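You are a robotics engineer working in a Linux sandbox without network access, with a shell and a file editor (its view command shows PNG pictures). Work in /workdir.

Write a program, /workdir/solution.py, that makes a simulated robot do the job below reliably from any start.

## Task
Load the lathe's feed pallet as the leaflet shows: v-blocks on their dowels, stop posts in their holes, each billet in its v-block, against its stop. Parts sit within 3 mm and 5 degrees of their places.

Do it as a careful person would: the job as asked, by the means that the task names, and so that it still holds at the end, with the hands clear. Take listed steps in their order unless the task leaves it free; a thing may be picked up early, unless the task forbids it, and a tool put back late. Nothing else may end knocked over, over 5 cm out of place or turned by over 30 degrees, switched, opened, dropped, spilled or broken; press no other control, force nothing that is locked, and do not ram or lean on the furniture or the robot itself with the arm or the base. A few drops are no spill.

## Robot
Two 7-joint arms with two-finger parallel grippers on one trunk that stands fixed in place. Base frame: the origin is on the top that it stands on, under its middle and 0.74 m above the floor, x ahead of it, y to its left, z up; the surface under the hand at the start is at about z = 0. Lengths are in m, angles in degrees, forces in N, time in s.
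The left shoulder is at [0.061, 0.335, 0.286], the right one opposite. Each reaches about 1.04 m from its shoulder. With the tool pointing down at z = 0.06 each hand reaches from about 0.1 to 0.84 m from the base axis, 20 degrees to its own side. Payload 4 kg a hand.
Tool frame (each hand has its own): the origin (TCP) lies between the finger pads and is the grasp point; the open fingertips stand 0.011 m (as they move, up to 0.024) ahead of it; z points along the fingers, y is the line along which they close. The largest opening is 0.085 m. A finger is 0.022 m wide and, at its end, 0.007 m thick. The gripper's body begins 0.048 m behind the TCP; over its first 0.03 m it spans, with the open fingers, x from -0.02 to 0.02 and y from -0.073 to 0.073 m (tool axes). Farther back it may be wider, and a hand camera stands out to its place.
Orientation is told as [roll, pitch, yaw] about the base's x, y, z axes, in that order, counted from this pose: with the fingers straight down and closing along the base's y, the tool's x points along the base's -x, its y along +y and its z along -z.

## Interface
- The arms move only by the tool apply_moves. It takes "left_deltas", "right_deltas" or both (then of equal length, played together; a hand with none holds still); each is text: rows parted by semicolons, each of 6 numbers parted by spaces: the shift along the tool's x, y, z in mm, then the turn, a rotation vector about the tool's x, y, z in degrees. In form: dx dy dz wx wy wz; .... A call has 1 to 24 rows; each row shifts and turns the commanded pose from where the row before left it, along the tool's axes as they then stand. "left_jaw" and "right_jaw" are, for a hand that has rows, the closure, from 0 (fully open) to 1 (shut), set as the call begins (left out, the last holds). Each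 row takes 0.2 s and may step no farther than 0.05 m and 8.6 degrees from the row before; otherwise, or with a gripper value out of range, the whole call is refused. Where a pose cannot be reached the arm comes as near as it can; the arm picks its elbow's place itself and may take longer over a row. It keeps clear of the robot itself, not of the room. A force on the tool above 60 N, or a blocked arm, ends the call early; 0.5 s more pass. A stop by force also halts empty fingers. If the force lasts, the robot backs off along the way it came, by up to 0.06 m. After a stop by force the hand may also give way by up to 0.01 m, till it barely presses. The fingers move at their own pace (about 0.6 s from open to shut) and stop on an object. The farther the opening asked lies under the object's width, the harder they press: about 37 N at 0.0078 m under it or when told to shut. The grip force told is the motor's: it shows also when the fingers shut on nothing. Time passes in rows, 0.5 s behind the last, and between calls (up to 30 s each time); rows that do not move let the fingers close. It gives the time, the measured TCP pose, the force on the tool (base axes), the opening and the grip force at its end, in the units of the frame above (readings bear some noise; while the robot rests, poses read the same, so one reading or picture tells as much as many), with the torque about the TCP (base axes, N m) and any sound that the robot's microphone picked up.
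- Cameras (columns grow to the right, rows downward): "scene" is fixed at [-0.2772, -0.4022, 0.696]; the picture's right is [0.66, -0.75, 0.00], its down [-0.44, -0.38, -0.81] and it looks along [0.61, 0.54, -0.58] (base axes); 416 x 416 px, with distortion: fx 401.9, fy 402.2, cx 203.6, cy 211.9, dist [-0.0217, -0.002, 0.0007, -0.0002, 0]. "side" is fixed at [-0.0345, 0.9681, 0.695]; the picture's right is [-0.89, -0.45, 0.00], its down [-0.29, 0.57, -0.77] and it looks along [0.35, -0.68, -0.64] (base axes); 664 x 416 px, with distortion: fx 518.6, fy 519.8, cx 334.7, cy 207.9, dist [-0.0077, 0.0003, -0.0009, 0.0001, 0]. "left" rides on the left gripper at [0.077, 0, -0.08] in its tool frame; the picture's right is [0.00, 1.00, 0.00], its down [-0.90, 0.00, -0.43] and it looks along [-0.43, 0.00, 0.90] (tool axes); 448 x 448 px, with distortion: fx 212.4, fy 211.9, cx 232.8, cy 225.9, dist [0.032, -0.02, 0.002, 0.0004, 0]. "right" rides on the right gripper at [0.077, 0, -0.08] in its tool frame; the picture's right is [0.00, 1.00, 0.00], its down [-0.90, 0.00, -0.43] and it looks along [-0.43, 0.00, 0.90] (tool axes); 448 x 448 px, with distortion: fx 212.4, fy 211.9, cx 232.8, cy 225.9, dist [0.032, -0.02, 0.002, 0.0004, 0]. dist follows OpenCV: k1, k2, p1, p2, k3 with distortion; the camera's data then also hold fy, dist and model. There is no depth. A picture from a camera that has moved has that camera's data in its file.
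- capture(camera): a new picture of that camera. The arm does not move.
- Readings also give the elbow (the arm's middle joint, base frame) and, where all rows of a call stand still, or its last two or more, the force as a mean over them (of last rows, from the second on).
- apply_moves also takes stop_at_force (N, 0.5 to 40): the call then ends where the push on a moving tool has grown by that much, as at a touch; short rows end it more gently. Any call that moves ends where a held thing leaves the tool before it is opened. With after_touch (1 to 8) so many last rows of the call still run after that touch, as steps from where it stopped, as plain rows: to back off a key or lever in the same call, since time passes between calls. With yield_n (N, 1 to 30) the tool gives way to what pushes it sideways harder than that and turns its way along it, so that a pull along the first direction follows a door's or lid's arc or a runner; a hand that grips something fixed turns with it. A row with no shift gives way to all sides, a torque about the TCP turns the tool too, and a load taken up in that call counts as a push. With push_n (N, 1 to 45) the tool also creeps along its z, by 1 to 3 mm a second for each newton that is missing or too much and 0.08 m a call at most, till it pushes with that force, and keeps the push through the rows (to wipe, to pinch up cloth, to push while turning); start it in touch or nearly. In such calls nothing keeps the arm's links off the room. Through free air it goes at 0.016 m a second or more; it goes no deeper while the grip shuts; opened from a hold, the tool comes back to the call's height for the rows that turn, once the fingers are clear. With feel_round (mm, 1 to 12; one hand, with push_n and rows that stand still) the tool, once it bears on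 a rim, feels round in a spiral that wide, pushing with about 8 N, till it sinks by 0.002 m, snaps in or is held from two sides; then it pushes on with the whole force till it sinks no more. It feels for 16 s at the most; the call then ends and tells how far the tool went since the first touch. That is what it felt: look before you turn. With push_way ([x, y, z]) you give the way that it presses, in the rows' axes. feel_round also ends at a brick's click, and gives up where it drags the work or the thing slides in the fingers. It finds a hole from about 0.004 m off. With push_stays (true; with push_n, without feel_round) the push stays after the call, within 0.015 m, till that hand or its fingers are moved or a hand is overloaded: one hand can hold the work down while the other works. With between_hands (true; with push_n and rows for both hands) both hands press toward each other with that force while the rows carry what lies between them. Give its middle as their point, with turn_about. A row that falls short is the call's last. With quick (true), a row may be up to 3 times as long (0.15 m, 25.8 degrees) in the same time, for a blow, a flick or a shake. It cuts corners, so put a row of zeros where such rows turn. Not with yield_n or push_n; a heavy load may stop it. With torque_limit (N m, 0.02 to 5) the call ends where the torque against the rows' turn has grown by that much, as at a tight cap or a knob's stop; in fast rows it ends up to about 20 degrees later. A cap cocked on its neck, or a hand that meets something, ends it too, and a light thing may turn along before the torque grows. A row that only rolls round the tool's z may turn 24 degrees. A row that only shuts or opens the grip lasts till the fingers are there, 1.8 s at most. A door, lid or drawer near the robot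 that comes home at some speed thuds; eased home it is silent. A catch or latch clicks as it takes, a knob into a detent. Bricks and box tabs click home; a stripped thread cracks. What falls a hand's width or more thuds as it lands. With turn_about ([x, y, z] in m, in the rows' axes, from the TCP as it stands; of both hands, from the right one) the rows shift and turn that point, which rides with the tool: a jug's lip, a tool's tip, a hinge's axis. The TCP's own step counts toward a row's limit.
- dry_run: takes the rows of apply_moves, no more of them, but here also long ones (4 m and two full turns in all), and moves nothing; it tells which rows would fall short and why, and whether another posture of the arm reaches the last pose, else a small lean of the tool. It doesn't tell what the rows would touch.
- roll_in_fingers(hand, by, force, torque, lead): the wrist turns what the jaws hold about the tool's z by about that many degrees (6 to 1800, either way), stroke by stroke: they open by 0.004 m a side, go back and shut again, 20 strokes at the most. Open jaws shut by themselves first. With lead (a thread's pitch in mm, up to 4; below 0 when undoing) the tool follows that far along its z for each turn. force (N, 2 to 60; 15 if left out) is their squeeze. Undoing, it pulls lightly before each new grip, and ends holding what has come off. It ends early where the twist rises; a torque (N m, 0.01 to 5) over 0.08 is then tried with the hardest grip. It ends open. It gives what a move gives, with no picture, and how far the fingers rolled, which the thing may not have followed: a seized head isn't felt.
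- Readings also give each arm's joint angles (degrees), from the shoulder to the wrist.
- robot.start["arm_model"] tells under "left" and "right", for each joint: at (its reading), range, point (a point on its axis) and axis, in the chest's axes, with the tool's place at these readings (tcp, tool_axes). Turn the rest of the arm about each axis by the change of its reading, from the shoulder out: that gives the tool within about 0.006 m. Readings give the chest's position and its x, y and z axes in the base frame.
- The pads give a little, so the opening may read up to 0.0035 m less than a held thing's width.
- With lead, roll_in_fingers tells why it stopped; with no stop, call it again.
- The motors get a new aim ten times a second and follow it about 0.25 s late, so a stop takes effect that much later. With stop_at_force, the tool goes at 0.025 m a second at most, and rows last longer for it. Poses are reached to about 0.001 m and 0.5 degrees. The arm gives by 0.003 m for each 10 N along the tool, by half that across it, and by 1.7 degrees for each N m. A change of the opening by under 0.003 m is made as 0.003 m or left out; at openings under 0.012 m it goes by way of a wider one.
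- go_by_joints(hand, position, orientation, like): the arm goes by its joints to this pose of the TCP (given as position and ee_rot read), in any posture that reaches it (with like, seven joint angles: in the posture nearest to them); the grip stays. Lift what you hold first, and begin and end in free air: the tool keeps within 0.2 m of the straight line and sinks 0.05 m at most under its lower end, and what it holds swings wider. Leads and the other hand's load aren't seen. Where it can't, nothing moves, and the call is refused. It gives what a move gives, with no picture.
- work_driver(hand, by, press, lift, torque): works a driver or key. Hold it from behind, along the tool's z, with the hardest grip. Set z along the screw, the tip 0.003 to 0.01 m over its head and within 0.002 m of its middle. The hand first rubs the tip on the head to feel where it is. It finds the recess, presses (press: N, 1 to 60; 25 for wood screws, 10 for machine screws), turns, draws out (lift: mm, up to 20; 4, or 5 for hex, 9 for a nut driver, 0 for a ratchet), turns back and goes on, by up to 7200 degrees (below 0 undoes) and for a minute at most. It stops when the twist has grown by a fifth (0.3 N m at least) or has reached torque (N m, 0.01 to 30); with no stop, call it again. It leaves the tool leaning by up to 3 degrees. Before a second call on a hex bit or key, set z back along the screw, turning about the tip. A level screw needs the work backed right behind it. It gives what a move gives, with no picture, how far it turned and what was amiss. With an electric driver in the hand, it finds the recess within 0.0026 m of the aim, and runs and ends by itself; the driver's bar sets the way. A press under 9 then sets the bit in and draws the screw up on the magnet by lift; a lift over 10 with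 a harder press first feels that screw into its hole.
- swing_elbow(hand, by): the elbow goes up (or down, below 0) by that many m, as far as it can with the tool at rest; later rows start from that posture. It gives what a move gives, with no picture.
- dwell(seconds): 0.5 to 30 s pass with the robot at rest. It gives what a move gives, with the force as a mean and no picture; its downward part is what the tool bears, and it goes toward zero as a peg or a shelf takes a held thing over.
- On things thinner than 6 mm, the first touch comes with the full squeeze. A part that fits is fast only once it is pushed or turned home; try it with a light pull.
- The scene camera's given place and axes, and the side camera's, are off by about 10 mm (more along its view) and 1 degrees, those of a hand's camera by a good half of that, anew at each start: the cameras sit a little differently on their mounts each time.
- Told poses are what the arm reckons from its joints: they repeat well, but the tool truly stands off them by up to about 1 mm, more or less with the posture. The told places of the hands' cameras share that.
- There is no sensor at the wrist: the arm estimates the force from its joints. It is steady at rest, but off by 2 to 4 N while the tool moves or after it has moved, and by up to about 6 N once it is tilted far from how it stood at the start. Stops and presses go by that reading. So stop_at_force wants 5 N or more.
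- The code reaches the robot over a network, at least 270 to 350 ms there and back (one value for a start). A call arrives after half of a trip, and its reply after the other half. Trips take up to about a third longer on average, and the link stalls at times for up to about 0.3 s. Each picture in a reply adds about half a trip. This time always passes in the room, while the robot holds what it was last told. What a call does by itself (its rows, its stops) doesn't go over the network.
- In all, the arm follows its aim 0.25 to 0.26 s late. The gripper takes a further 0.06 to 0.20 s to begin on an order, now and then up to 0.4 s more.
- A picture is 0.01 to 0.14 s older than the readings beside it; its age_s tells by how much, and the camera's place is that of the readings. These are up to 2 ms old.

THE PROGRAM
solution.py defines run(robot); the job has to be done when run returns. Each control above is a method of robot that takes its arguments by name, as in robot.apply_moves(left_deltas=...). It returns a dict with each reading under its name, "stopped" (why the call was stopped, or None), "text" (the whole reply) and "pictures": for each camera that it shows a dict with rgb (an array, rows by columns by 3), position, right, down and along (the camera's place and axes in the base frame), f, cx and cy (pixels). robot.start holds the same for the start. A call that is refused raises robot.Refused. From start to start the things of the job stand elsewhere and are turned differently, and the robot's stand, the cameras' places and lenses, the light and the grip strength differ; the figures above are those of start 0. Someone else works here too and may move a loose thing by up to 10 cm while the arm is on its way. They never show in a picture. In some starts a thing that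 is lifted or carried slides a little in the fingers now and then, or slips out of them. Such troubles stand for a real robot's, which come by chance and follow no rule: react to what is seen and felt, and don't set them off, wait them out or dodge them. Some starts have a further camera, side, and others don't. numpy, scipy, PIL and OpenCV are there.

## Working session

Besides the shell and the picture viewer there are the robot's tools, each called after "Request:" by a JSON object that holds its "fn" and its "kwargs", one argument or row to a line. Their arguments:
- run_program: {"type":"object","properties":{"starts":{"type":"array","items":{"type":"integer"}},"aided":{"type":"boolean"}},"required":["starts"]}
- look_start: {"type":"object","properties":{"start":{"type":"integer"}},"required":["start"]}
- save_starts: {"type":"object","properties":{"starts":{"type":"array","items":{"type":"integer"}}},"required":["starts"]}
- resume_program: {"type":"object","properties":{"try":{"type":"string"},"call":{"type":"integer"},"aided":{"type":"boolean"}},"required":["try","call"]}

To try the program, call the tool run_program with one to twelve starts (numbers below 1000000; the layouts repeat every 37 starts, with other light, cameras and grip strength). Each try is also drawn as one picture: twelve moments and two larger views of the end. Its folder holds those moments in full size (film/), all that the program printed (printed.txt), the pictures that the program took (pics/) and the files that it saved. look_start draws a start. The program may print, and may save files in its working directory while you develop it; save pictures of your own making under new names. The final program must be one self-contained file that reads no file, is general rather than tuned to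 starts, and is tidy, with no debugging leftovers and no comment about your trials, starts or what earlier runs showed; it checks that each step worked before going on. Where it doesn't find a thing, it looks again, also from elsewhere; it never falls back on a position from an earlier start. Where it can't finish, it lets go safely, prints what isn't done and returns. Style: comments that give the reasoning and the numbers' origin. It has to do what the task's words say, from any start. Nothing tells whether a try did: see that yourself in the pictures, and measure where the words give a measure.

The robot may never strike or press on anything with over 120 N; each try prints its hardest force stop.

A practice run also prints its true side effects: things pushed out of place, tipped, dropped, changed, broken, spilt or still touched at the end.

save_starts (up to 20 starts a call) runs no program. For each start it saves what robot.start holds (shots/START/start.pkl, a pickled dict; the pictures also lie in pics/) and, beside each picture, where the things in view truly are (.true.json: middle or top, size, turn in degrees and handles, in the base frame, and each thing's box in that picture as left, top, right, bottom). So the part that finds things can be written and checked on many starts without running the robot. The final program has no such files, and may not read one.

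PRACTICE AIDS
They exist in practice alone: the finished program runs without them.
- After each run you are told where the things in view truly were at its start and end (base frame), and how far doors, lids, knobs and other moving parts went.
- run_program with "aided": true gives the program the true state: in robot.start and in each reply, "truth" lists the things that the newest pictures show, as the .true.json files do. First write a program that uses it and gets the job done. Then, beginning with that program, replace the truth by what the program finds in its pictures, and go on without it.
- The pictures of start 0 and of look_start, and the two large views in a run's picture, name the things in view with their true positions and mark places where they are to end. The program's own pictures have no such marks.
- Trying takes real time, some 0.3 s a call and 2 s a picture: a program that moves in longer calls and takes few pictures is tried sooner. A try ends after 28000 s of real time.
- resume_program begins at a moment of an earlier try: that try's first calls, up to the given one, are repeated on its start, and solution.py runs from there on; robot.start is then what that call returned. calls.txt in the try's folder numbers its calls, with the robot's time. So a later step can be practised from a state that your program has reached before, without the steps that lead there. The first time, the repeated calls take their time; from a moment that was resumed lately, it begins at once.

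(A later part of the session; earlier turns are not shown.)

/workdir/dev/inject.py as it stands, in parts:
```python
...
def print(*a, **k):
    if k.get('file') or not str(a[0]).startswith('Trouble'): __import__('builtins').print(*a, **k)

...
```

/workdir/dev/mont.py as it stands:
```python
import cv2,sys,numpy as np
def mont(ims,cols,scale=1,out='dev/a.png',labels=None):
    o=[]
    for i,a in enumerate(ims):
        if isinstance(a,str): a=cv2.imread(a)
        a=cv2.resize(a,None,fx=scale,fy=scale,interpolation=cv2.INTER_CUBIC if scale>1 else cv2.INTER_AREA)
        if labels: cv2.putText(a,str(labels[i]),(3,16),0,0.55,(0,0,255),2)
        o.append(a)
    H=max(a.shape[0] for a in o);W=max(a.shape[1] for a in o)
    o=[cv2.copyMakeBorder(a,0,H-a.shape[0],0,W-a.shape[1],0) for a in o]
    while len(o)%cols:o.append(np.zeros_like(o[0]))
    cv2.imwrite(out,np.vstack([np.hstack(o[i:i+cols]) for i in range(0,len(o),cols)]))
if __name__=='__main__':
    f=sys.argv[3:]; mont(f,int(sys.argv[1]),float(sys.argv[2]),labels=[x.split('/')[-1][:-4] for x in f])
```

Request:
{"fn": "run_program", "kwargs": {
  "starts": [1084,1085,1086,1087,1088,1089,1090,1091,1092,1093,1094,1095]
}}

```text
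start 1084: the program ran to its end; ended at 744 s after 391 calls; force stops 0; side effects: none; picture: runs/044_start1084/film.png
truly, at the start (base frame, m): pallet plate middle [0.295, 0.198, 0.015], turned -91.0 degrees; blue v-block middle [0.449, 0.486, 0.017], turned -79.0 degrees; stop post middle [0.465, 0.288, 0.038], turned -90.0 degrees; aluminium billet middle [0.404, -0.202, 0.023], turned 175.0 degrees; green v-block middle [0.276, 0.687, 0.013], turned 76.0 degrees; stop post middle [0.465, 0.244, 0.038], turned -90.0 degrees; copper billet middle [0.442, -0.11, 0.024], turned -90.0 degrees; red v-block middle [0.51, 0.64, 0.016], turned -155.0 degrees; stop post middle [0.465, 0.2, 0.038], turned -90.0 degrees; nylon billet middle [0.199, -0.153, 0.02], turned -74.0 degrees; yellow v-block middle [0.246, 0.488, 0.014], turned -80.0 degrees; stop post middle [0.465, 0.156, 0.038], turned -90.0 degrees; steel billet middle [0.445, -0.001, 0.016], turned -125.0 degrees; white v-block middle [0.43, 0.391, 0.012], turned 8.0 degrees; stop post middle [0.465, 0.112, 0.038], turned -90.0 degrees; brass billet middle [0.318, -0.11, 0.022], turned -90.0 degrees
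truly, at the end (base frame, m): pallet plate middle [0.295, 0.198, 0.015], turned -91.0 degrees; blue v-block middle [0.293, 0.35, 0.036], turned -91.0 degrees; stop post middle [0.359, 0.045, 0.039], turned -180.0 degrees; aluminium billet middle [0.295, 0.35, 0.065], turned -1.0 degrees; green v-block middle [0.293, 0.274, 0.032], turned 90.0 degrees; stop post middle [0.34, 0.122, 0.039], turned -91.0 degrees; copper billet middle [0.293, 0.274, 0.053], turned 180.0 degrees; red v-block middle [0.292, 0.198, 0.035], turned -91.0 degrees; stop post middle [0.361, 0.197, 0.039], turned -89.0 degrees; nylon billet middle [0.293, 0.198, 0.061], turned -1.0 degrees; yellow v-block middle [0.291, 0.122, 0.033], turned -91.0 degrees; stop post middle [0.341, 0.273, 0.039], turned -61.0 degrees; steel billet middle [0.291, 0.122, 0.056], turned 179.0 degrees; white v-block middle [0.29, 0.046, 0.031], turned 89.0 degrees; stop post middle [0.363, 0.349, 0.039], turned -151.0 degrees; brass billet middle [0.291, 0.046, 0.051], turned -1.0 degrees
Trouble: the left hand was stopped in row 3 (left hand): the held thing left the tool; the commanded pose is now the measured one.
The pallet is loaded.

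start 1085: the program ran to its end; ended at 756 s after 385 calls; force stops 0; side effects: none; picture: runs/044_start1085/film.png
truly, at the start (base frame, m): pallet plate middle [0.293, 0.124, 0.015], turned -84.0 degrees; blue v-block middle [0.52, 0.38, 0.017], turned -87.0 degrees; stop post middle [0.465, 0.188, 0.038], turned -90.0 degrees; aluminium billet middle [0.38, -0.21, 0.034], turned -90.0 degrees; green v-block middle [0.364, 0.609, 0.013], turned -105.0 degrees; stop post middle [0.465, 0.144, 0.038], turned -90.0 degrees; copper billet middle [0.442, -0.21, 0.024], turned -90.0 degrees; red v-block middle [0.538, 0.458, 0.016], turned -73.0 degrees; stop post middle [0.465, 0.1, 0.038], turned -90.0 degrees; nylon billet middle [0.127, -0.11, 0.02], turned 37.0 degrees; yellow v-block middle [0.298, 0.451, 0.014], turned -84.0 degrees; stop post middle [0.465, 0.056, 0.038], turned -90.0 degrees; steel billet middle [0.471, -0.098, 0.016], turned -108.0 degrees; white v-block middle [0.456, 0.284, 0.012], turned 5.0 degrees; stop post middle [0.465, 0.012, 0.038], turned -90.0 degrees; brass billet middle [0.318, -0.21, 0.022], turned -90.0 degrees
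truly, at the end (base frame, m): pallet plate middle [0.293, 0.124, 0.015], turned -84.0 degrees; blue v-block middle [0.274, 0.275, 0.036], turned -84.0 degrees; stop post middle [0.376, -0.02, 0.039], turned -116.0 degrees; aluminium billet middle [0.275, 0.275, 0.065], turned -174.0 degrees; green v-block middle [0.282, 0.199, 0.032], turned -84.0 degrees; stop post middle [0.347, 0.053, 0.039], turned -115.0 degrees; copper billet middle [0.283, 0.199, 0.053], turned 6.0 degrees; red v-block middle [0.291, 0.123, 0.035], turned -84.0 degrees; stop post middle [0.359, 0.131, 0.039], turned -143.0 degrees; nylon billet middle [0.291, 0.123, 0.061], turned -174.0 degrees; yellow v-block middle [0.299, 0.048, 0.033], turned -84.0 degrees; stop post middle [0.331, 0.204, 0.039], turned -143.0 degrees; steel billet middle [0.298, 0.048, 0.056], turned 6.0 degrees; white v-block middle [0.307, -0.028, 0.031], turned -84.0 degrees; stop post middle [0.343, 0.282, 0.039], turned -114.0 degrees; brass billet middle [0.308, -0.028, 0.051], turned 6.0 degrees
The pallet is loaded.

start 1086: the program ran to its end; ended at 843 s after 410 calls; force stops 0; side effects: none; picture: runs/044_start1086/film.png
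truly, at the start (base frame, m): pallet plate middle [0.222, 0.216, 0.015], turned 95.0 degrees; blue v-block middle [0.448, 0.471, 0.017], turned -100.0 degrees; stop post middle [0.465, 0.288, 0.038], turned -90.0 degrees; aluminium billet middle [0.341, -0.098, 0.032], turned -100.0 degrees; green v-block middle [0.342, 0.693, 0.013], turned -106.0 degrees; stop post middle [0.465, 0.244, 0.038], turned -90.0 degrees; copper billet middle [0.512, -0.219, 0.014], turned -40.0 degrees; red v-block middle [0.511, 0.592, 0.016], turned -20.0 degrees; stop post middle [0.465, 0.2, 0.038], turned -90.0 degrees; nylon billet middle [0.208, -0.216, 0.02], turned -2.0 degrees; yellow v-block middle [0.31, 0.481, 0.014], turned -71.0 degrees; stop post middle [0.465, 0.156, 0.038], turned -90.0 degrees; steel billet middle [0.595, -0.103, 0.016], turned -47.0 degrees; white v-block middle [0.405, 0.384, 0.012], turned -83.0 degrees; stop post middle [0.465, 0.112, 0.038], turned -90.0 degrees; brass billet middle [0.289, -0.265, 0.013], turned 178.0 degrees
truly, at the end (base frame, m): pallet plate middle [0.222, 0.216, 0.015], turned 95.0 degrees; blue v-block middle [0.239, 0.065, 0.036], turned -85.0 degrees; stop post middle [0.143, 0.361, 0.039], turned 6.0 degrees; aluminium billet middle [0.239, 0.065, 0.065], turned -175.0 degrees; green v-block middle [0.232, 0.141, 0.032], turned -85.0 degrees; stop post middle [0.17, 0.288, 0.039], turned 4.0 degrees; copper billet middle [0.231, 0.141, 0.053], turned 5.0 degrees; red v-block middle [0.225, 0.217, 0.035], turned -85.0 degrees; stop post middle [0.157, 0.21, 0.039], turned 64.0 degrees; nylon billet middle [0.225, 0.217, 0.061], turned 5.0 degrees; yellow v-block middle [0.219, 0.292, 0.033], turned -85.0 degrees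; stop post middle [0.184, 0.136, 0.039], turned 5.0 degrees; steel billet middle [0.218, 0.292, 0.056], turned 5.0 degrees; white v-block middle [0.211, 0.368, 0.031], turned -85.0 degrees; stop post middle [0.17, 0.059, 0.039], turned 156.0 degrees; brass billet middle [0.211, 0.368, 0.051], turned -175.0 degrees
The pallet is loaded.

start 1087: the program ran to its end; ended at 737 s after 385 calls; force stops 0; side effects: none; picture: runs/044_start1087/film.png
truly, at the start (base frame, m): pallet plate middle [0.326, 0.105, 0.015], turned -91.0 degrees; blue v-block middle [0.49, 0.38, 0.017], turned -71.0 degrees; stop post middle [0.465, 0.188, 0.038], turned -90.0 degrees; aluminium billet middle [0.38, -0.21, 0.034], turned -90.0 degrees; green v-block middle [0.344, 0.561, 0.013], turned 78.0 degrees; stop post middle [0.465, 0.144, 0.038], turned -90.0 degrees; copper billet middle [0.479, -0.131, 0.014], turned -177.0 degrees; red v-block middle [0.398, 0.434, 0.016], turned 11.0 degrees; stop post middle [0.465, 0.1, 0.038], turned -90.0 degrees; nylon billet middle [0.194, -0.264, 0.02], turned 163.0 degrees; yellow v-block middle [0.183, 0.371, 0.014], turned 129.0 degrees; stop post middle [0.465, 0.056, 0.038], turned -90.0 degrees; steel billet middle [0.508, -0.078, 0.016], turned -20.0 degrees; white v-block middle [0.483, 0.25, 0.012], turned -79.0 degrees; stop post middle [0.465, 0.012, 0.038], turned -90.0 degrees; brass billet middle [0.318, -0.21, 0.022], turned -90.0 degrees
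truly, at the end (base frame, m): pallet plate middle [0.326, 0.105, 0.015], turned -91.0 degrees; blue v-block middle [0.326, 0.258, 0.036], turned -91.0 degrees; stop post middle [0.389, -0.048, 0.039], turned -122.0 degrees; aluminium billet middle [0.327, 0.258, 0.065], turned -1.0 degrees; green v-block middle [0.325, 0.181, 0.032], turned 89.0 degrees; stop post middle [0.371, 0.028, 0.039], turned -90.0 degrees; copper billet middle [0.326, 0.181, 0.053], turned 179.0 degrees; red v-block middle [0.323, 0.105, 0.035], turned -91.0 degrees; stop post middle [0.392, 0.104, 0.039], turned -91.0 degrees; nylon billet middle [0.324, 0.105, 0.061], turned 179.0 degrees; yellow v-block middle [0.322, 0.029, 0.033], turned -91.0 degrees; stop post middle [0.374, 0.18, 0.039], turned 30.0 degrees; steel billet middle [0.322, 0.029, 0.056], turned 179.0 degrees; white v-block middle [0.32, -0.047, 0.031], turned -91.0 degrees; stop post middle [0.395, 0.256, 0.039], turned 179.0 degrees; brass billet middle [0.321, -0.047, 0.051], turned -1.0 degrees
The pallet is loaded.

start 1088: the program ran to its end; ended at 993 s after 460 calls; force stops 0; side effects: none; picture: runs/044_start1088/film.png
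truly, at the start (base frame, m): pallet plate middle [0.259, 0.148, 0.015], turned 90.0 degrees; blue v-block middle [0.473, 0.428, 0.017], turned 113.0 degrees; stop post middle [0.415, 0.238, 0.038], turned -90.0 degrees; aluminium billet middle [0.33, -0.16, 0.034], turned -90.0 degrees; green v-block middle [0.117, 0.522, 0.013], turned 142.0 degrees; stop post middle [0.415, 0.194, 0.038], turned -90.0 degrees; copper billet middle [0.392, -0.16, 0.024], turned -90.0 degrees; red v-block middle [0.349, 0.568, 0.016], turned -33.0 degrees; stop post middle [0.415, 0.15, 0.038], turned -90.0 degrees; nylon billet middle [0.18, -0.248, 0.02], turned 5.0 degrees; yellow v-block middle [0.317, 0.407, 0.014], turned 102.0 degrees; stop post middle [0.415, 0.106, 0.038], turned -90.0 degrees; steel billet middle [0.538, -0.124, 0.016], turned -50.0 degrees; white v-block middle [0.451, 0.324, 0.012], turned 143.0 degrees; stop post middle [0.415, 0.062, 0.038], turned -90.0 degrees; brass billet middle [0.268, -0.16, 0.022], turned -90.0 degrees
truly, at the end (base frame, m): pallet plate middle [0.259, 0.148, 0.015], turned 90.0 degrees; blue v-block middle [0.262, -0.004, 0.036], turned -90.0 degrees; stop post middle [0.194, 0.3, 0.039], turned 61.0 degrees; aluminium billet middle [0.262, -0.004, 0.065], turned 0.0 degrees; green v-block middle [0.262, 0.072, 0.032], turned 90.0 degrees; stop post middle [0.213, 0.224, 0.039], turned 4.0 degrees; copper billet middle [0.262, 0.072, 0.053], turned 180.0 degrees; red v-block middle [0.262, 0.148, 0.035], turned -90.0 degrees; stop post middle [0.193, 0.148, 0.039], turned 98.0 degrees; nylon billet middle [0.261, 0.148, 0.061], turned 0.0 degrees; yellow v-block middle [0.262, 0.224, 0.033], turned 90.0 degrees;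 stop post middle [0.214, 0.072, 0.039], turned 90.0 degrees; steel billet middle [0.261, 0.224, 0.056], turned -180.0 degrees; white v-block middle [0.262, 0.3, 0.031], turned 90.0 degrees; stop post middle [0.193, -0.004, 0.039], turned -30.0 degrees; brass billet middle [0.262, 0.3, 0.051], turned 0.0 degrees
Trouble: the right hand was stopped in row 16 (right hand): the held thing left the tool; the commanded pose is now the measured one.
Trouble: lifting the stop post 4, the hand was stopped in row 7 (right hand): the held thing left the tool; the commanded pose is now the measured one.
Trouble: the fingers did not get down at the aluminium billet.
Trouble: lifting the copper billet, the hand was stopped in row 7 (right hand): the held thing left the tool; the commanded pose is now the measured one.
The pallet is loaded.

start 1089: the program ran to its end; ended at 980 s after 449 calls; force stops 0; side effects: none; picture: runs/044_start1089/film.png
truly, at the start (base frame, m): pallet plate middle [0.286, 0.211, 0.015], turned 80.0 degrees; blue v-block middle [0.423, 0.503, 0.017], turned -65.0 degrees; stop post middle [0.465, 0.288, 0.038], turned -90.0 degrees; aluminium billet middle [0.38, -0.11, 0.034], turned -90.0 degrees; green v-block middle [0.322, 0.616, 0.013], turned -65.0 degrees; stop post middle [0.465, 0.244, 0.038], turned -90.0 degrees; copper billet middle [0.439, -0.222, 0.014], turned -170.0 degrees; red v-block middle [0.557, 0.545, 0.016], turned -174.0 degrees; stop post middle [0.465, 0.2, 0.038], turned -90.0 degrees; nylon billet middle [0.256, -0.11, 0.031], turned -90.0 degrees; yellow v-block middle [0.2, 0.506, 0.014], turned 87.0 degrees; stop post middle [0.465, 0.156, 0.038], turned -90.0 degrees; steel billet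 middle [0.633, -0.088, 0.016], turned 87.0 degrees; white v-block middle [0.495, 0.381, 0.012], turned -36.0 degrees; stop post middle [0.465, 0.112, 0.038], turned -90.0 degrees; brass billet middle [0.318, -0.11, 0.022], turned -90.0 degrees
truly, at the end (base frame, m): pallet plate middle [0.286, 0.211, 0.015], turned 80.0 degrees; blue v-block middle [0.263, 0.061, 0.036], turned -100.0 degrees; stop post middle [0.247, 0.372, 0.039], turned -118.0 degrees; aluminium billet middle [0.264, 0.06, 0.065], turned -10.0 degrees; green v-block middle [0.276, 0.135, 0.032], turned -99.0 degrees; stop post middle [0.254, 0.293, 0.039], turned -112.0 degrees; copper billet middle [0.276, 0.135, 0.053], turned 171.0 degrees; red v-block middle [0.289, 0.21, 0.035], turned -100.0 degrees; stop post middle [0.221, 0.222, 0.039], turned -9.0 degrees; nylon billet middle [0.289, 0.211, 0.061], turned 170.0 degrees; yellow v-block middle [0.302, 0.285, 0.033], turned 81.0 degrees; stop post middle [0.228, 0.144, 0.039], turned -39.0 degrees; steel billet middle [0.301, 0.285, 0.056], turned -9.0 degrees; white v-block middle [0.314, 0.36, 0.031], turned -100.0 degrees; stop post middle [0.196, 0.072, 0.039], turned 170.0 degrees; brass billet middle [0.315, 0.36, 0.051], turned -10.0 degrees
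Trouble: lifting the stop post 4, the hand was stopped in row 7 (right hand): the held thing left the tool; the commanded pose is now the measured one.
Trouble: the right hand was stopped in row 4 (right hand): the held thing left the tool; the commanded pose is now the measured one.
The pallet is loaded.

start 1090: the program ran to its end; ended at 818 s after 413 calls; force stops 0; side effects: none; picture: runs/044_start1090/film.png
truly, at the start (base frame, m): pallet plate middle [0.264, 0.193, 0.015], turned -85.0 degrees; blue v-block middle [0.604, 0.528, 0.017], turned -155.0 degrees; stop post middle [0.465, 0.288, 0.038], turned -90.0 degrees; aluminium billet middle [0.38, -0.11, 0.034], turned -90.0 degrees; green v-block middle [0.223, 0.61, 0.013], turned 13.0 degrees; stop post middle [0.465, 0.244, 0.038], turned -90.0 degrees; copper billet middle [0.47, 0.013, 0.014], turned 103.0 degrees; red v-block middle [0.456, 0.609, 0.016], turned -126.0 degrees; stop post middle [0.465, 0.2, 0.038], turned -90.0 degrees; nylon billet middle [0.177, -0.149, 0.024], turned -156.0 degrees; yellow v-block middle [0.353, 0.459, 0.014], turned 129.0 degrees; stop post middle [0.465, 0.156, 0.038], turned -90.0 degrees; steel billet middle [0.591, -0.068, 0.016], turned 143.0 degrees; white v-block middle [0.46, 0.456, 0.012], turned 150.0 degrees; stop post middle [0.465, 0.112, 0.038], turned -90.0 degrees; brass billet middle [0.318, -0.11, 0.022], turned -90.0 degrees
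truly, at the end (base frame, m): pallet plate middle [0.264, 0.193, 0.015], turned -85.0 degrees; blue v-block middle [0.248, 0.345, 0.036], turned 95.0 degrees; stop post middle [0.342, 0.047, 0.039], turned -175.0 degrees; aluminium billet middle [0.248, 0.345, 0.065], turned 5.0 degrees; green v-block middle [0.255, 0.269, 0.032], turned -85.0 degrees; stop post middle [0.316, 0.122, 0.039], turned -25.0 degrees; copper billet middle [0.255, 0.269, 0.053], turned 5.0 degrees; red v-block middle [0.261, 0.194, 0.035], turned -85.0 degrees; stop post middle [0.329, 0.199, 0.039], turned -145.0 degrees; nylon billet middle [0.261, 0.194, 0.061], turned -175.0 degrees; yellow v-block middle [0.267, 0.117, 0.033], turned 95.0 degrees; stop post middle [0.303, 0.273, 0.039], turned -117.0 degrees; steel billet middle [0.267, 0.117, 0.055], turned -175.0 degrees; white v-block middle [0.274, 0.042, 0.031], turned 95.0 degrees; stop post middle [0.316, 0.351, 0.039], turned -85.0 degrees; brass billet middle [0.274, 0.042, 0.051], turned -175.0 degrees
Trouble: the left hand was stopped in row 5 (left hand): the held thing left the tool; the commanded pose is now the measured one.
The pallet is loaded.

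start 1091: the program ran to its end; ended at 730 s after 388 calls; force stops 0; side effects: none; picture: runs/044_start1091/film.png
truly, at the start (base frame, m): pallet plate middle [0.331, 0.193, 0.015], turned -87.0 degrees; blue v-block middle [0.426, 0.492, 0.017], turned -92.0 degrees; stop post middle [0.465, 0.288, 0.038], turned -90.0 degrees; aluminium billet middle [0.38, -0.11, 0.034], turned -90.0 degrees; green v-block middle [0.483, 0.627, 0.013], turned 126.0 degrees; stop post middle [0.465, 0.244, 0.038], turned -90.0 degrees; copper billet middle [0.468, -0.21, 0.014], turned -54.0 degrees; red v-block middle [0.588, 0.602, 0.016], turned -145.0 degrees; stop post middle [0.465, 0.2, 0.038], turned -90.0 degrees; nylon billet middle [0.272, -0.207, 0.02], turned -100.0 degrees; yellow v-block middle [0.268, 0.447, 0.014], turned 88.0 degrees; stop post middle [0.465, 0.156, 0.038], turned -90.0 degrees; steel billet middle [0.466, 0.019, 0.016], turned 39.0 degrees; white v-block middle [0.487, 0.403, 0.012], turned 138.0 degrees; stop post middle [0.465, 0.112, 0.038], turned -90.0 degrees; brass billet middle [0.318, -0.11, 0.022], turned -90.0 degrees
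truly, at the end (base frame, m): pallet plate middle [0.331, 0.193, 0.015], turned -87.0 degrees; blue v-block middle [0.32, 0.344, 0.036], turned -87.0 degrees; stop post middle [0.405, 0.044, 0.039], turned -117.0 degrees; aluminium billet middle [0.321, 0.344, 0.065], turned 3.0 degrees; green v-block middle [0.324, 0.268, 0.032], turned 93.0 degrees; stop post middle [0.381, 0.119, 0.039], turned -87.0 degrees; copper billet middle [0.325, 0.268, 0.053], turned -177.0 degrees; red v-block middle [0.329, 0.192, 0.035], turned -87.0 degrees; stop post middle [0.397, 0.196, 0.039], turned -88.0 degrees; nylon billet middle [0.328, 0.192, 0.061], turned -177.0 degrees; yellow v-block middle [0.332, 0.116, 0.033], turned 93.0 degrees; stop post middle [0.373, 0.271, 0.039], turned 33.0 degrees; steel billet middle [0.333, 0.116, 0.055], turned 3.0 degrees; white v-block middle [0.336, 0.04, 0.031], turned -87.0 degrees; stop post middle [0.389, 0.348, 0.039], turned -178.0 degrees; brass billet middle [0.337, 0.04, 0.051], turned 3.0 degrees
The pallet is loaded.

start 1092: the program ran to its end; ended at 806 s after 403 calls; force stops 0; side effects: none; picture: runs/044_start1092/film.png
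truly, at the start (base frame, m): pallet plate middle [0.276, 0.178, 0.015], turned 76.0 degrees; blue v-block middle [0.535, 0.467, 0.017], turned -125.0 degrees; stop post middle [0.465, 0.288, 0.038], turned -90.0 degrees; aluminium billet middle [0.38, -0.11, 0.034], turned -90.0 degrees; green v-block middle [0.237, 0.462, 0.013], turned 69.0 degrees; stop post middle [0.465, 0.244, 0.038], turned -90.0 degrees; copper billet middle [0.442, -0.11, 0.024], turned -90.0 degrees; red v-block middle [0.496, 0.64, 0.016], turned 78.0 degrees; stop post middle [0.465, 0.2, 0.038], turned -90.0 degrees; nylon billet middle [0.256, -0.11, 0.031], turned -90.0 degrees; yellow v-block middle [0.413, 0.493, 0.014], turned -72.0 degrees; stop post middle [0.465, 0.156, 0.038], turned -90.0 degrees; steel billet middle [0.493, 0.01, 0.016], turned -98.0 degrees; white v-block middle [0.486, 0.37, 0.012], turned 98.0 degrees; stop post middle [0.465, 0.112, 0.038], turned -90.0 degrees; brass billet middle [0.318, -0.11, 0.022], turned -90.0 degrees
truly, at the end (base frame, m): pallet plate middle [0.276, 0.178, 0.015], turned 76.0 degrees; blue v-block middle [0.241, 0.03, 0.036], turned 76.0 degrees; stop post middle [0.25, 0.342, 0.039], turned -44.0 degrees; aluminium billet middle [0.241, 0.03, 0.065], turned 166.0 degrees; green v-block middle [0.26, 0.103, 0.032], turned 76.0 degrees; stop post middle [0.25, 0.263, 0.039], turned 46.0 degrees; copper billet middle [0.261, 0.103, 0.053], turned -14.0 degrees; red v-block middle [0.279, 0.177, 0.035], turned 75.0 degrees; stop post middle [0.212, 0.194, 0.039], turned -14.0 degrees; nylon billet middle [0.278, 0.177, 0.061], turned -15.0 degrees; yellow v-block middle [0.298, 0.251, 0.033], turned -104.0 degrees; stop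 post middle [0.214, 0.115, 0.039], turned -14.0 degrees; steel billet middle [0.297, 0.251, 0.056], turned -14.0 degrees; white v-block middle [0.316, 0.325, 0.031], turned 76.0 degrees; stop post middle [0.176, 0.047, 0.039], turned 136.0 degrees; brass billet middle [0.316, 0.325, 0.051], turned -14.0 degrees
The pallet is loaded.

start 1093: the program ran to its end; ended at 761 s after 399 calls; force stops 0; side effects: none; picture: runs/044_start1093/film.png
truly, at the start (base frame, m): pallet plate middle [0.297, 0.067, 0.015], turned -93.0 degrees; blue v-block middle [0.41, 0.399, 0.017], turned -157.0 degrees; stop post middle [0.465, 0.188, 0.038], turned -90.0 degrees; aluminium billet middle [0.38, -0.21, 0.034], turned -90.0 degrees; green v-block middle [0.319, 0.48, 0.013], turned 95.0 degrees; stop post middle [0.465, 0.144, 0.038], turned -90.0 degrees; copper billet middle [0.455, -0.071, 0.014], turned 157.0 degrees; red v-block middle [0.577, 0.453, 0.016], turned 34.0 degrees; stop post middle [0.465, 0.1, 0.038], turned -90.0 degrees; nylon billet middle [0.256, -0.21, 0.031], turned -90.0 degrees; yellow v-block middle [0.257, 0.344, 0.014], turned -25.0 degrees; stop post middle [0.465, 0.056, 0.038], turned -90.0 degrees; steel billet middle [0.587, -0.237, 0.016], turned -144.0 degrees; white v-block middle [0.456, 0.29, 0.012], turned 180.0 degrees; stop post middle [0.465, 0.012, 0.038], turned -90.0 degrees; brass billet middle [0.318, -0.21, 0.022], turned -90.0 degrees
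truly, at the end (base frame, m): pallet plate middle [0.297, 0.067, 0.015], turned -93.0 degrees; blue v-block middle [0.302, 0.219, 0.036], turned -93.0 degrees; stop post middle [0.355, -0.088, 0.039], turned 177.0 degrees; aluminium billet middle [0.303, 0.219, 0.065], turned -3.0 degrees; green v-block middle [0.299, 0.143, 0.032], turned 87.0 degrees; stop post middle [0.339, -0.011, 0.039], turned 177.0 degrees; copper billet middle [0.299, 0.143, 0.053], turned 177.0 degrees; red v-block middle [0.295, 0.067, 0.035], turned 87.0 degrees; stop post middle [0.363, 0.063, 0.039], turned 177.0 degrees; nylon billet middle [0.295, 0.067, 0.061], turned -3.0 degrees; yellow v-block middle [0.291, -0.009, 0.033], turned 87.0 degrees; stop post middle [0.347, 0.14, 0.039], turned -94.0 degrees; steel billet middle [0.291, -0.009, 0.056], turned -3.0 degrees; white v-block middle [0.287, -0.085, 0.031], turned 87.0 degrees; stop post middle [0.371, 0.215, 0.039], turned 27.0 degrees; brass billet middle [0.287, -0.085, 0.051], turned -3.0 degrees
The pallet is loaded.

start 1094: the program ran to its end; ended at 1092 s after 501 calls; force stops 0; side effects: none; picture: runs/044_start1094/film.png
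truly, at the start (base frame, m): pallet plate middle [0.266, 0.201, 0.015], turned -80.0 degrees; blue v-block middle [0.416, 0.485, 0.017], turned -112.0 degrees; stop post middle [0.465, 0.288, 0.038], turned -90.0 degrees; aluminium billet middle [0.38, -0.11, 0.034], turned -90.0 degrees; green v-block middle [0.315, 0.604, 0.013], turned 104.0 degrees; stop post middle [0.465, 0.244, 0.038], turned -90.0 degrees; copper billet middle [0.492, -0.014, 0.014], turned -73.0 degrees; red v-block middle [0.556, 0.528, 0.016], turned 15.0 degrees; stop post middle [0.465, 0.2, 0.038], turned -90.0 degrees; nylon billet middle [0.121, -0.275, 0.02], turned 134.0 degrees; yellow v-block middle [0.237, 0.484, 0.014], turned 125.0 degrees; stop post middle [0.465, 0.156, 0.038], turned -90.0 degrees; steel billet middle [0.602, -0.077, 0.016], turned -67.0 degrees; white v-block middle [0.442, 0.382, 0.012], turned 37.0 degrees; stop post middle [0.465, 0.112, 0.038], turned -90.0 degrees; brass billet middle [0.318, -0.11, 0.022], turned -90.0 degrees
truly, at the end (base frame, m): pallet plate middle [0.266, 0.201, 0.015], turned -80.0 degrees; blue v-block middle [0.236, 0.351, 0.036], turned -80.0 degrees; stop post middle [0.358, 0.063, 0.039], turned -169.0 degrees; aluminium billet middle [0.236, 0.351, 0.065], turned -170.0 degrees; green v-block middle [0.25, 0.276, 0.032], turned 101.0 degrees; stop post middle [0.325, 0.135, 0.039], turned -171.0 degrees; copper billet middle [0.249, 0.275, 0.053], turned -169.0 degrees; red v-block middle [0.263, 0.201, 0.035], turned -80.0 degrees; stop post middle [0.331, 0.213, 0.039], turned -136.0 degrees; nylon billet middle [0.264, 0.201, 0.061], turned 10.0 degrees; yellow v-block middle [0.277, 0.126, 0.033], turned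 100.0 degrees; stop post middle [0.297, 0.284, 0.039], turned -169.0 degrees; steel billet middle [0.277, 0.126, 0.055], turned 10.0 degrees; white v-block middle [0.291, 0.051, 0.031], turned 100.0 degrees; stop post middle [0.303, 0.363, 0.039], turned -73.0 degrees; brass billet middle [0.291, 0.051, 0.051], turned -170.0 degrees
Trouble: the nylon billet does not go into its place.
Trouble: the right hand was stopped in row 19 (right hand): the held thing left the tool; the commanded pose is now the measured one.
The pallet is loaded.

start 1095: the program ran to its end; ended at 734 s after 390 calls; force stops 0; side effects: none; picture: runs/044_start1095/film.png
truly, at the start (base frame, m): pallet plate middle [0.325, 0.193, 0.015], turned -92.0 degrees; blue v-block middle [0.445, 0.529, 0.017], turned 141.0 degrees; stop post middle [0.465, 0.288, 0.038], turned -90.0 degrees; aluminium billet middle [0.38, -0.11, 0.034], turned -90.0 degrees; green v-block middle [0.293, 0.467, 0.013], turned -12.0 degrees; stop post middle [0.465, 0.244, 0.038], turned -90.0 degrees; copper billet middle [0.499, -0.012, 0.014], turned 38.0 degrees; red v-block middle [0.476, 0.634, 0.016], turned 125.0 degrees; stop post middle [0.465, 0.2, 0.038], turned -90.0 degrees; nylon billet middle [0.178, -0.233, 0.02], turned 130.0 degrees; yellow v-block middle [0.201, 0.468, 0.014], turned -137.0 degrees; stop post middle [0.465, 0.156, 0.038], turned -90.0 degrees; steel billet middle [0.563, -0.113, 0.02], turned -130.0 degrees; white v-block middle [0.481, 0.419, 0.012], turned 171.0 degrees; stop post middle [0.465, 0.112, 0.038], turned -90.0 degrees; brass billet middle [0.318, -0.11, 0.022], turned -90.0 degrees
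truly, at the end (base frame, m): pallet plate middle [0.325, 0.193, 0.015], turned -92.0 degrees; blue v-block middle [0.328, 0.345, 0.036], turned 88.0 degrees; stop post middle [0.384, 0.039, 0.039], turned -122.0 degrees; aluminium billet middle [0.329, 0.345, 0.065], turned -2.0 degrees; green v-block middle [0.325, 0.27, 0.032], turned -92.0 degrees; stop post middle [0.368, 0.115, 0.039], turned 178.0 degrees; copper billet middle [0.326, 0.27, 0.053], turned 178.0 degrees; red v-block middle [0.322, 0.193, 0.035], turned 88.0 degrees; stop post middle [0.391, 0.191, 0.039], turned -122.0 degrees; nylon billet middle [0.323, 0.193, 0.061], turned 178.0 degrees; yellow v-block middle [0.319, 0.117, 0.033], turned 88.0 degrees; stop post middle [0.374, 0.268, 0.039], turned -92.0 degrees; steel billet middle [0.32, 0.117, 0.056], turned -2.0 degrees; white v-block middle [0.316, 0.041, 0.031], turned 88.0 degrees; stop post middle [0.397, 0.343, 0.039], turned -2.0 degrees; brass billet middle [0.316, 0.041, 0.051], turned 178.0 degrees
The pallet is loaded.
```

```bash
cd /workdir && cat dev/check.py; python3 dev/check.py <<'E'
1084: 295 198 -91|293 350 293 274 292 198 291 122 290 46|295 350 293 274 293 198 291 122 291 46|359 45 340 122 361 197 341 273 363 349
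1085: 293 124 -84|274 275 282 199 291 123 299 48 307 -28|275 275 283 199 291 123 298 48 308 -28|376 -20 347 53 359 131 331 204 343 282
1086: 222 216 95|239 65 232 141 225 217 219 292 211 368|239 65 231 141 225 217 218 292 211 368|143 361 170 288 157 210 184 136 170 59
1087: 326 105 -91|326 258 325 181 323 105 322 29 320 -47|327 258 326 181 324 105 322 29 321 -47|389 -48 371 28 392 104 374 180 395 256
1088: 259 148 90|262 -4 262 72 262 148 262 224 262 300|262 -4 262 72 261 148 261 224 262 300|194 300 213 224 193 148 214 72 193 -4
1089: 286 211 80|263 61 276 135 289 210 302 285 314 360|264 60 276 135 289 211 301 285 315 360|247 372 254 293 221 222 228 144 196 72
1090: 264 193 -85|248 345 255 269 261 194 267 117 274 42|248 345 255 269 261 194 267 117 274 42|342 47 316 122 329 199 303 273 316 351
1091: 331 193 -87|320 344 324 268 329 192 332 116 336 40|321 344 325 268 328 192 333 116 337 40|405 44 381 119 397 196 373 271 389 348
1092: 276 178 76|241 30 260 103 279 177 298 251 316 325|241 30 261 103 278 177 297 251 316 325|250 342 250 263 212 194 214 115 176 47
1093: 297 67 -93|302 219 299 143 295 67 291 -9 287 -85|303 219 299 143 295 67 291 -9 287 -85|355 -88 339 -11 363 63 347 140 371 215
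1094: 266 201 -80|236 351 250 276 263 201 277 126 291 51|236 351 249 275 264 201 277 126 291 51|358 63 325 135 331 213 297 284 303 363
1095: 325 193 -92|328 345 325 270 322 193 319 117 316 41|329 345 326 270 323 193 320 117 316 41|384 39 368 115 391 191 374 268 397 343
E
ls runs/044_start1094/pics | wc -l; ls runs/044_start1094/pics | tail -75 | tr '\n' ' '
```

```text
import numpy as np,sys
# per start: pallet x y yaw | 5 blocks x y | 5 billets x y (stations 1..5) | posts x y (any order), in mm
for line in sys.stdin:
    if not line.strip(): continue
    tag,rest=line.split(':'); P,B,L,S=[np.array(p.split(),float) for p in rest.split('|')]
    a=np.radians(P[2]); R=np.array([[np.cos(a),-np.sin(a)],[np.sin(a),np.cos(a)]])
    B,L,S=[(v.reshape(-1,2)-P[:2])@R for v in (B,L,S)]; xs=76.*np.arange(-2,3)
    # the told yaw is rounded to a degree: refine it within that
    hole=np.array([65.5,45.5,65.5,45.5,65.5]); S=S[S[:,0].argsort()]
    want=[np.c_[xs,np.full(5,-2.5)],np.c_[xs,hole-8-np.array([60,40,60,40,60])],np.c_[xs,hole]]
    best=min(([np.linalg.norm(v@np.array([[np.cos(d),-np.sin(d)],[np.sin(d),np.cos(d)]])-w,axis=1).max() for v,w in zip((B,L,S),want)] for d in np.radians(np.linspace(-.5,.5,11))),key=sum)
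    print(tag,'worst mm: blocks %.1f billets %.1f posts %.1f'%tuple(best))
1084 worst mm: blocks 1.4 billets 0.6 posts 0.7
1085 worst mm: blocks 0.9 billets 1.2 posts 1.5
1086 worst mm: blocks 1.3 billets 1.0 posts 0.6
1087 worst mm: blocks 1.1 billets 1.1 posts 1.1
1088 worst mm: blocks 0.5 billets 0.5 posts 0.5
1089 worst mm: blocks 0.9 billets 1.4 posts 0.6
1090 worst mm: blocks 1.3 billets 1.3 posts 0.9
1091 worst mm: blocks 1.2 billets 1.2 posts 0.9
1092 worst mm: blocks 1.1 billets 1.3 posts 0.8
1093 worst mm: blocks 0.6 billets 0.6 posts 0.8
1094 worst mm: blocks 1.0 billets 1.0 posts 0.8
1095 worst mm: blocks 1.1 billets 1.1 posts 1.0
262
406_left.png 418_left.json 418_left.png 421_left.json 421_left.png 424_left.json 424_left.png 436_left.json 436_left.png 441_left.json 441_left.png 446_left.json 446_left.png 452_right.json 452_right.png 454_right.json 454_right.png 456_right.json 456_right.png 463_right.json 463_right.png 465_right.json 465_right.png 469_right.json 469_right.png 471_right.json 471_right.png 474_right.json 474_right.png 477_right.json 477_right.png 479_right.json 479_right.png 488_right.json 488_right.png 490_right.json 490_right.png 495_right.json 495_right.png 497_right.json 497_right.png 500_right.json 500_right.png 503_right.json 503_right.png 505_right.json 505_right.png 514_right.json 514_right.png 516_right.json 516_right.png 518_right.json 518_right.png 523_left.json 523_left.png 525_left.json 525_left.png 532_left.json 532_left.png 534_left.json 534_left.png 541_left.json 541_left.png 543_left.json 543_left.png 546_left.json 546_left.png 549_left.json 549_left.png 551_left.json 551_left.png 553_left.json 553_left.png 555_left.json 555_left.png 
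```

View /workdir/runs/044_start1094/film.png

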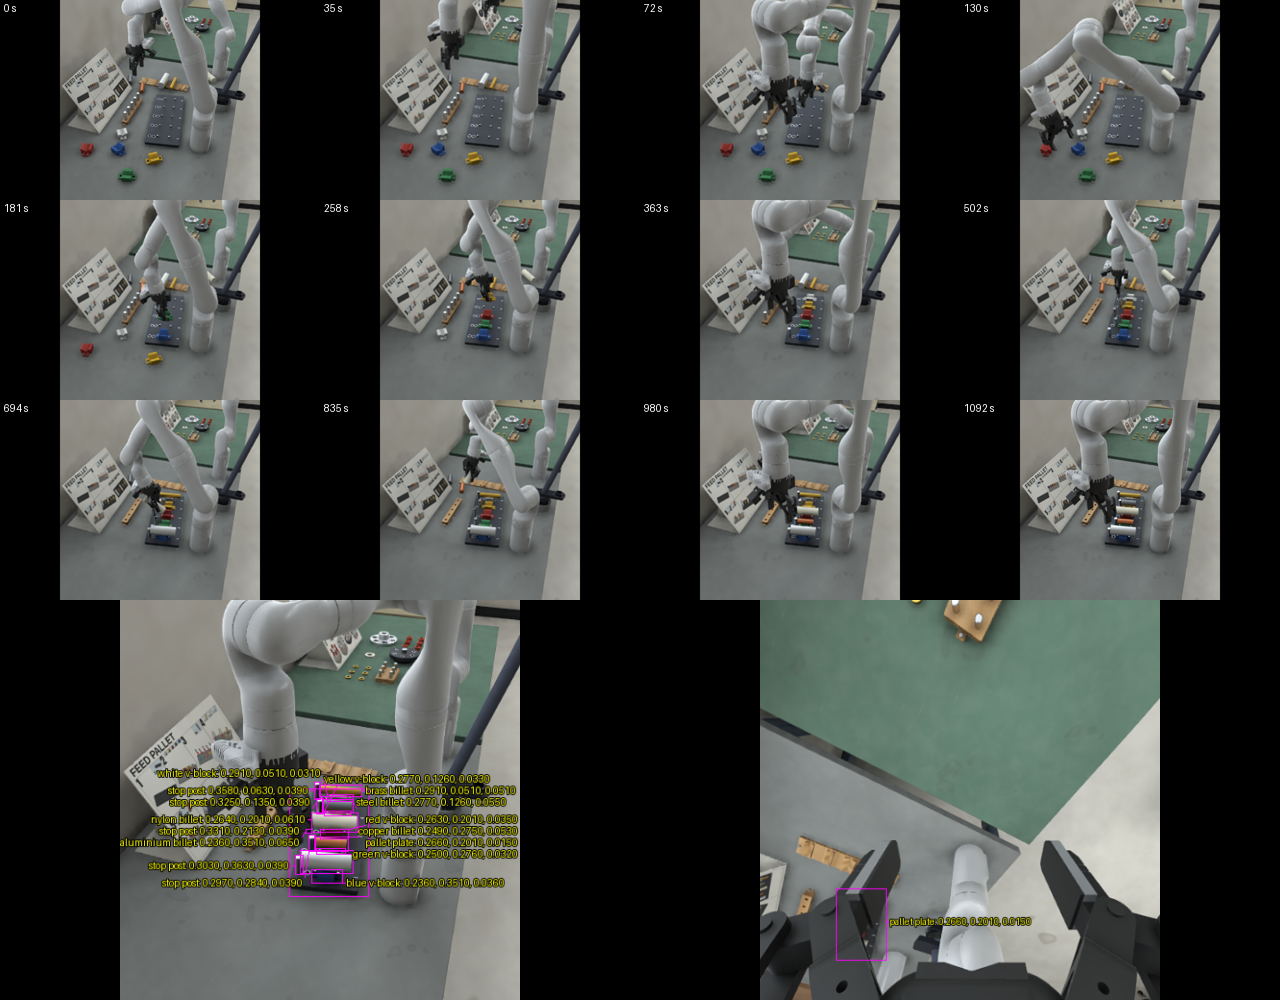

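```bash
cd /workdir && ls runs/044_start1094/pics/*.png | sed 's/.*\///' | tr '\n' ' '; echo; awk '{printf "%s:%s:%s ", $1,$2,substr($4,1,3)}' runs/044_start1094/calls.txt | cut -c3600-5600
```

```text
000_left.png 000_right.png 000_scene.png 000_side.png 009_left.png 013_left.png 017_left.png 021_left.png 026_right.png 030_right.png 034_right.png 037_right.png 045_right.png 048_right.png 050_right.png 053_right.png 060_left.png 062_left.png 065_left.png 067_left.png 070_left.png 072_left.png 079_left.png 082_left.png 091_left.png 095_left.png 097_left.png 106_left.png 108_left.png 117_left.png 121_left.png 123_left.png 131_left.png 133_left.png 142_left.png 146_left.png 148_left.png 155_left.png 157_left.png 162_left.png 166_left.png 168_left.png 176_left.png 178_left.png 183_left.png 187_left.png 189_left.png 196_left.png 198_left.png 203_left.png 209_right.png 211_right.png 219_right.png 221_right.png 227_right.png 230_right.png 232_right.png 240_right.png 242_right.png 247_right.png 251_right.png 253_right.png 259_right.png 261_right.png 270_right.png 276_left.png 278_left.png 286_left.png 288_left.png 297_left.png 303_right.png 306_right.png 315_right.png 317_right.png 322_right.png 324_right.png 327_right.png 330_right.png 332_right.png 339_right.png 341_right.png 345_right.png 347_right.png 350_right.png 357_left.png 359_left.png 368_left.png 371_left.png 382_left.png 385_left.png 387_left.png 400_left.png 403_left.png 406_left.png 418_left.png 421_left.png 424_left.png 436_left.png 441_left.png 446_left.png 452_right.png 454_right.png 456_right.png 463_right.png 465_right.png 469_right.png 471_right.png 474_right.png 477_right.png 479_right.png 488_right.png 490_right.png 495_right.png 497_right.png 500_right.png 503_right.png 505_right.png 514_right.png 516_right.png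 518_right.png 523_left.png 525_left.png 532_left.png 534_left.png 541_left.png 543_left.png 546_left.png 549_left.png 551_left.png 553_left.png 555_left.png 
9:542.0:app 270:548.6:app 271:553.6:app 272:554.0:cap 273:556.2:app 274:556.6:cap 275:558.2:app 276:560.7:app 277:561.9:app 278:562.3:cap 279:564.3:app 280:564.6:cap 281:566.8:app 282:568.9:app 283:569.2:cap 284:570.9:app 285:581.0:app 286:581.4:cap 287:583.4:app 288:583.7:cap 289:586.0:app 290:588.2:app 291:590.1:app 292:592.4:app 293:595.9:app 294:596.2:cap 295:598.4:app 296:598.8:cap 297:600.4:app 298:602.7:app 299:604.0:app 300:604.4:cap 301:606.4:app 302:606.7:cap 303:608.9:app 304:610.9:app 305:611.3:cap 306:612.7:app 307:623.3:app 308:626.0:app 309:631.9:app 310:637.4:app 311:637.7:cap 312:639.7:app 313:640.1:cap 314:645.3:app 315:646.5:app 316:648.8:app 317:650.7:app 318:652.9:app 319:659.4:app 320:663.7:app 321:664.0:cap 322:666.3:app 323:667.6:app 324:668.0:cap 325:669.7:app 326:670.9:app 327:672.2:app 328:673.5:app 329:674.9:app 330:676.6:app 331:678.3:app 332:680.1:app 333:681.8:app 334:683.6:app 335:683.9:cap 336:686.8:app 337:688.3:app 338:688.6:cap 339:690.9:app 340:691.3:cap 341:693.0:app 342:694.3:app 343:695.5:app 344:696.8:app 345:698.4:app 346:700.2:app 347:701.9:app 348:703.4:app 349:705.1:app 350:706.9:app 351:724.1:app 352:724.5:cap 353:727.2:app 354:728.4:app 355:728.8:cap 356:731.1:app 357:731.4:cap 358:733.2:app 359:734.4:app 360:735.7:app 361:737.0:app 362:738.4:app 363:740.2:app 364:741.9:app 365:743.5:app 366:745.1:app 367:746.7:app 368:764.2:app 369:764.6:cap 370:767.4:app 371:768.6:app 372:769.0:cap 373:771.3:app 374:771.6:cap 375:773.3:app 376:774.6:app 377:775.9:app 378:777.1:app 379:778.6:app 380:780.5:app 381:782.1:app 382:783.9:app 383:785.5:app 384:787.2:app 385:796.1:app 386:796.5:cap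 387:799.4:app 388:835.0:app 389:839.1:app 390:839.5:cap 391:841.6:app 392:843.7:app 393:845.8:app 394:847.9:app 395:848.2:cap 396:849.7:app 397:858.0:app 398:863.5:app 399:869.4:app 400:870.4:app 401:870.8:cap 402:875.2:app 403:875.5:cap 404:877.6:app 405:877.9:cap 406:882.1:app 407:884.4:app 408:886.5:app 409:888.7:app 410:894.1:app 411:894.5:cap 4
```

```bash
cd /workdir && python3 - <<'E'
import sys; sys.path.insert(0,'dev')
from mont import mont
n=['357_left','359_left','368_left','371_left','382_left','385_left','387_left','400_left','403_left','406_left','418_left','436_left']
mont([f'runs/044_start1094/pics/{x}.png' for x in n],4,0.85,labels=n)
E
```

```text
(no output)
```

View /workdir/dev/a.png

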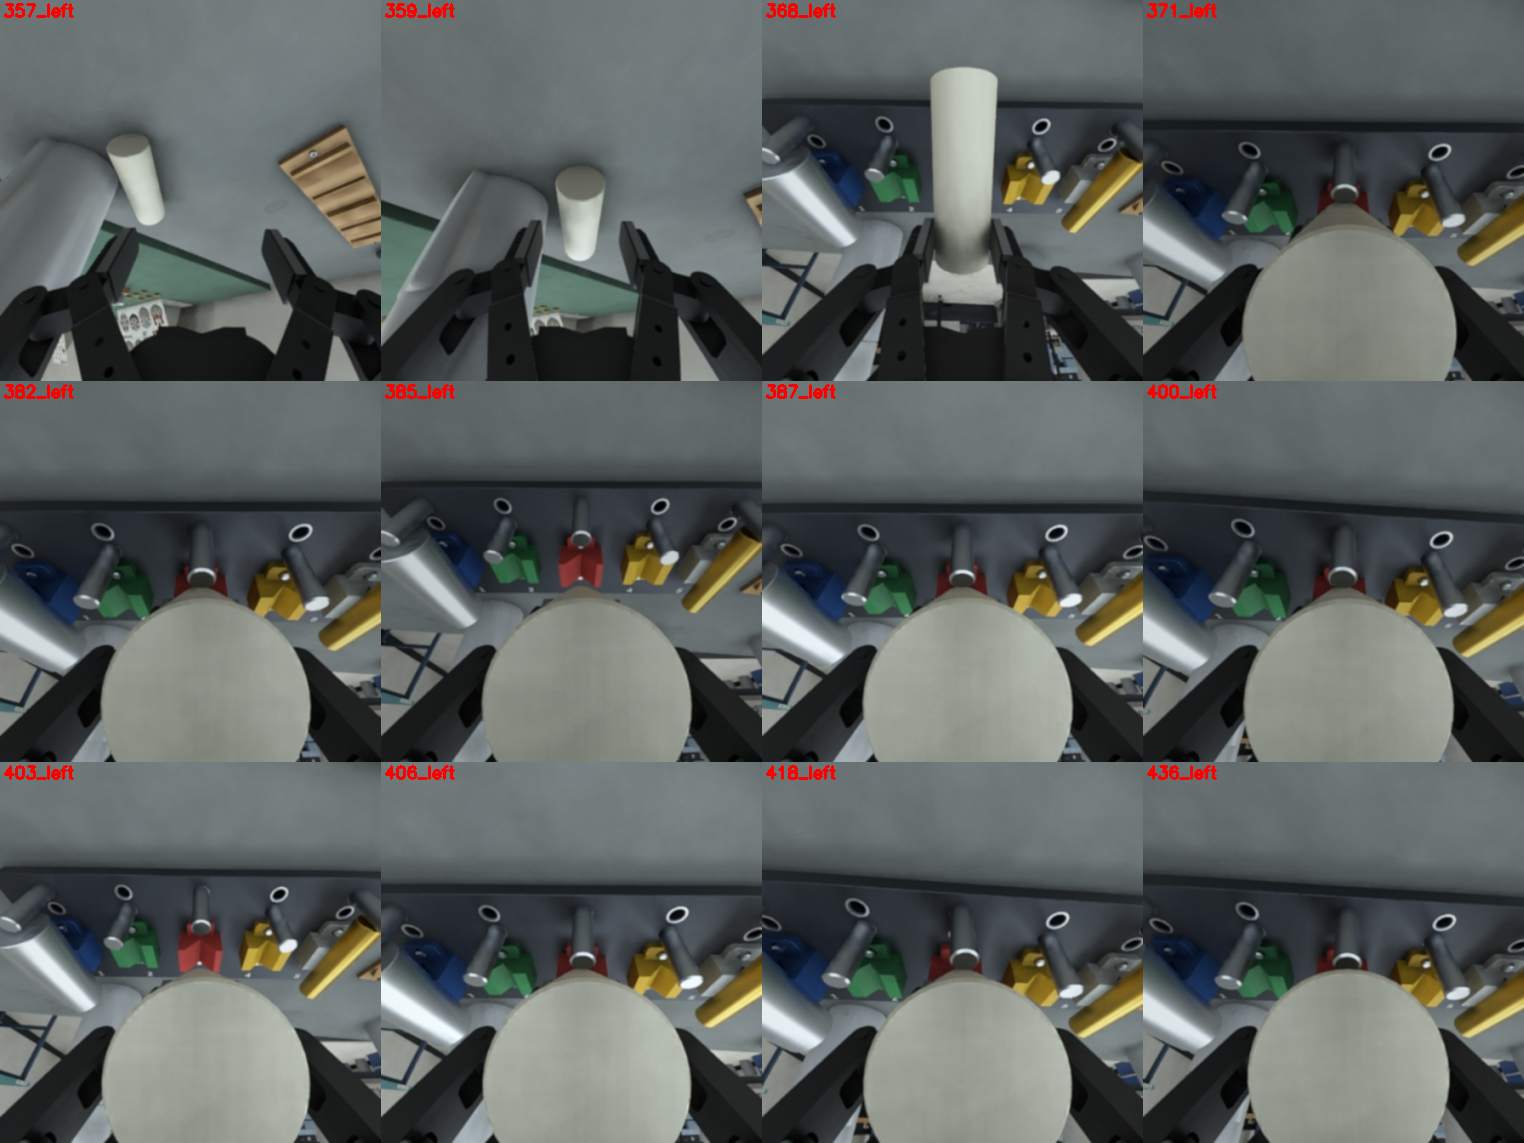

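```bash
cd /workdir && sed -n 312,324p runs/044_start1094/calls.txt; cat > solution.py <<'E'
def run(robot):
    s = robot.start
    print({k: v for k, v in s.items() if k.startswith("left_") or k == "time"})
    robot.capture(camera="left")
    robot.dwell(seconds=4)
    robot.capture(camera="left")
    r = robot.dwell(seconds=10)
    robot.capture(camera="left")
    print({k: v for k, v in r.items() if k.startswith("left_") or k == "time"})
E
```

```text
312 639.7 s apply_moves
313 640.1 s capture
314 645.3 s apply_moves
315 646.5 s apply_moves
316 648.8 s apply_moves
317 650.7 s apply_moves
318 652.9 s apply_moves
319 659.4 s apply_moves
320 663.7 s apply_moves
321 664.0 s capture
322 666.3 s apply_moves
323 667.6 s apply_moves
324 668.0 s capture
```

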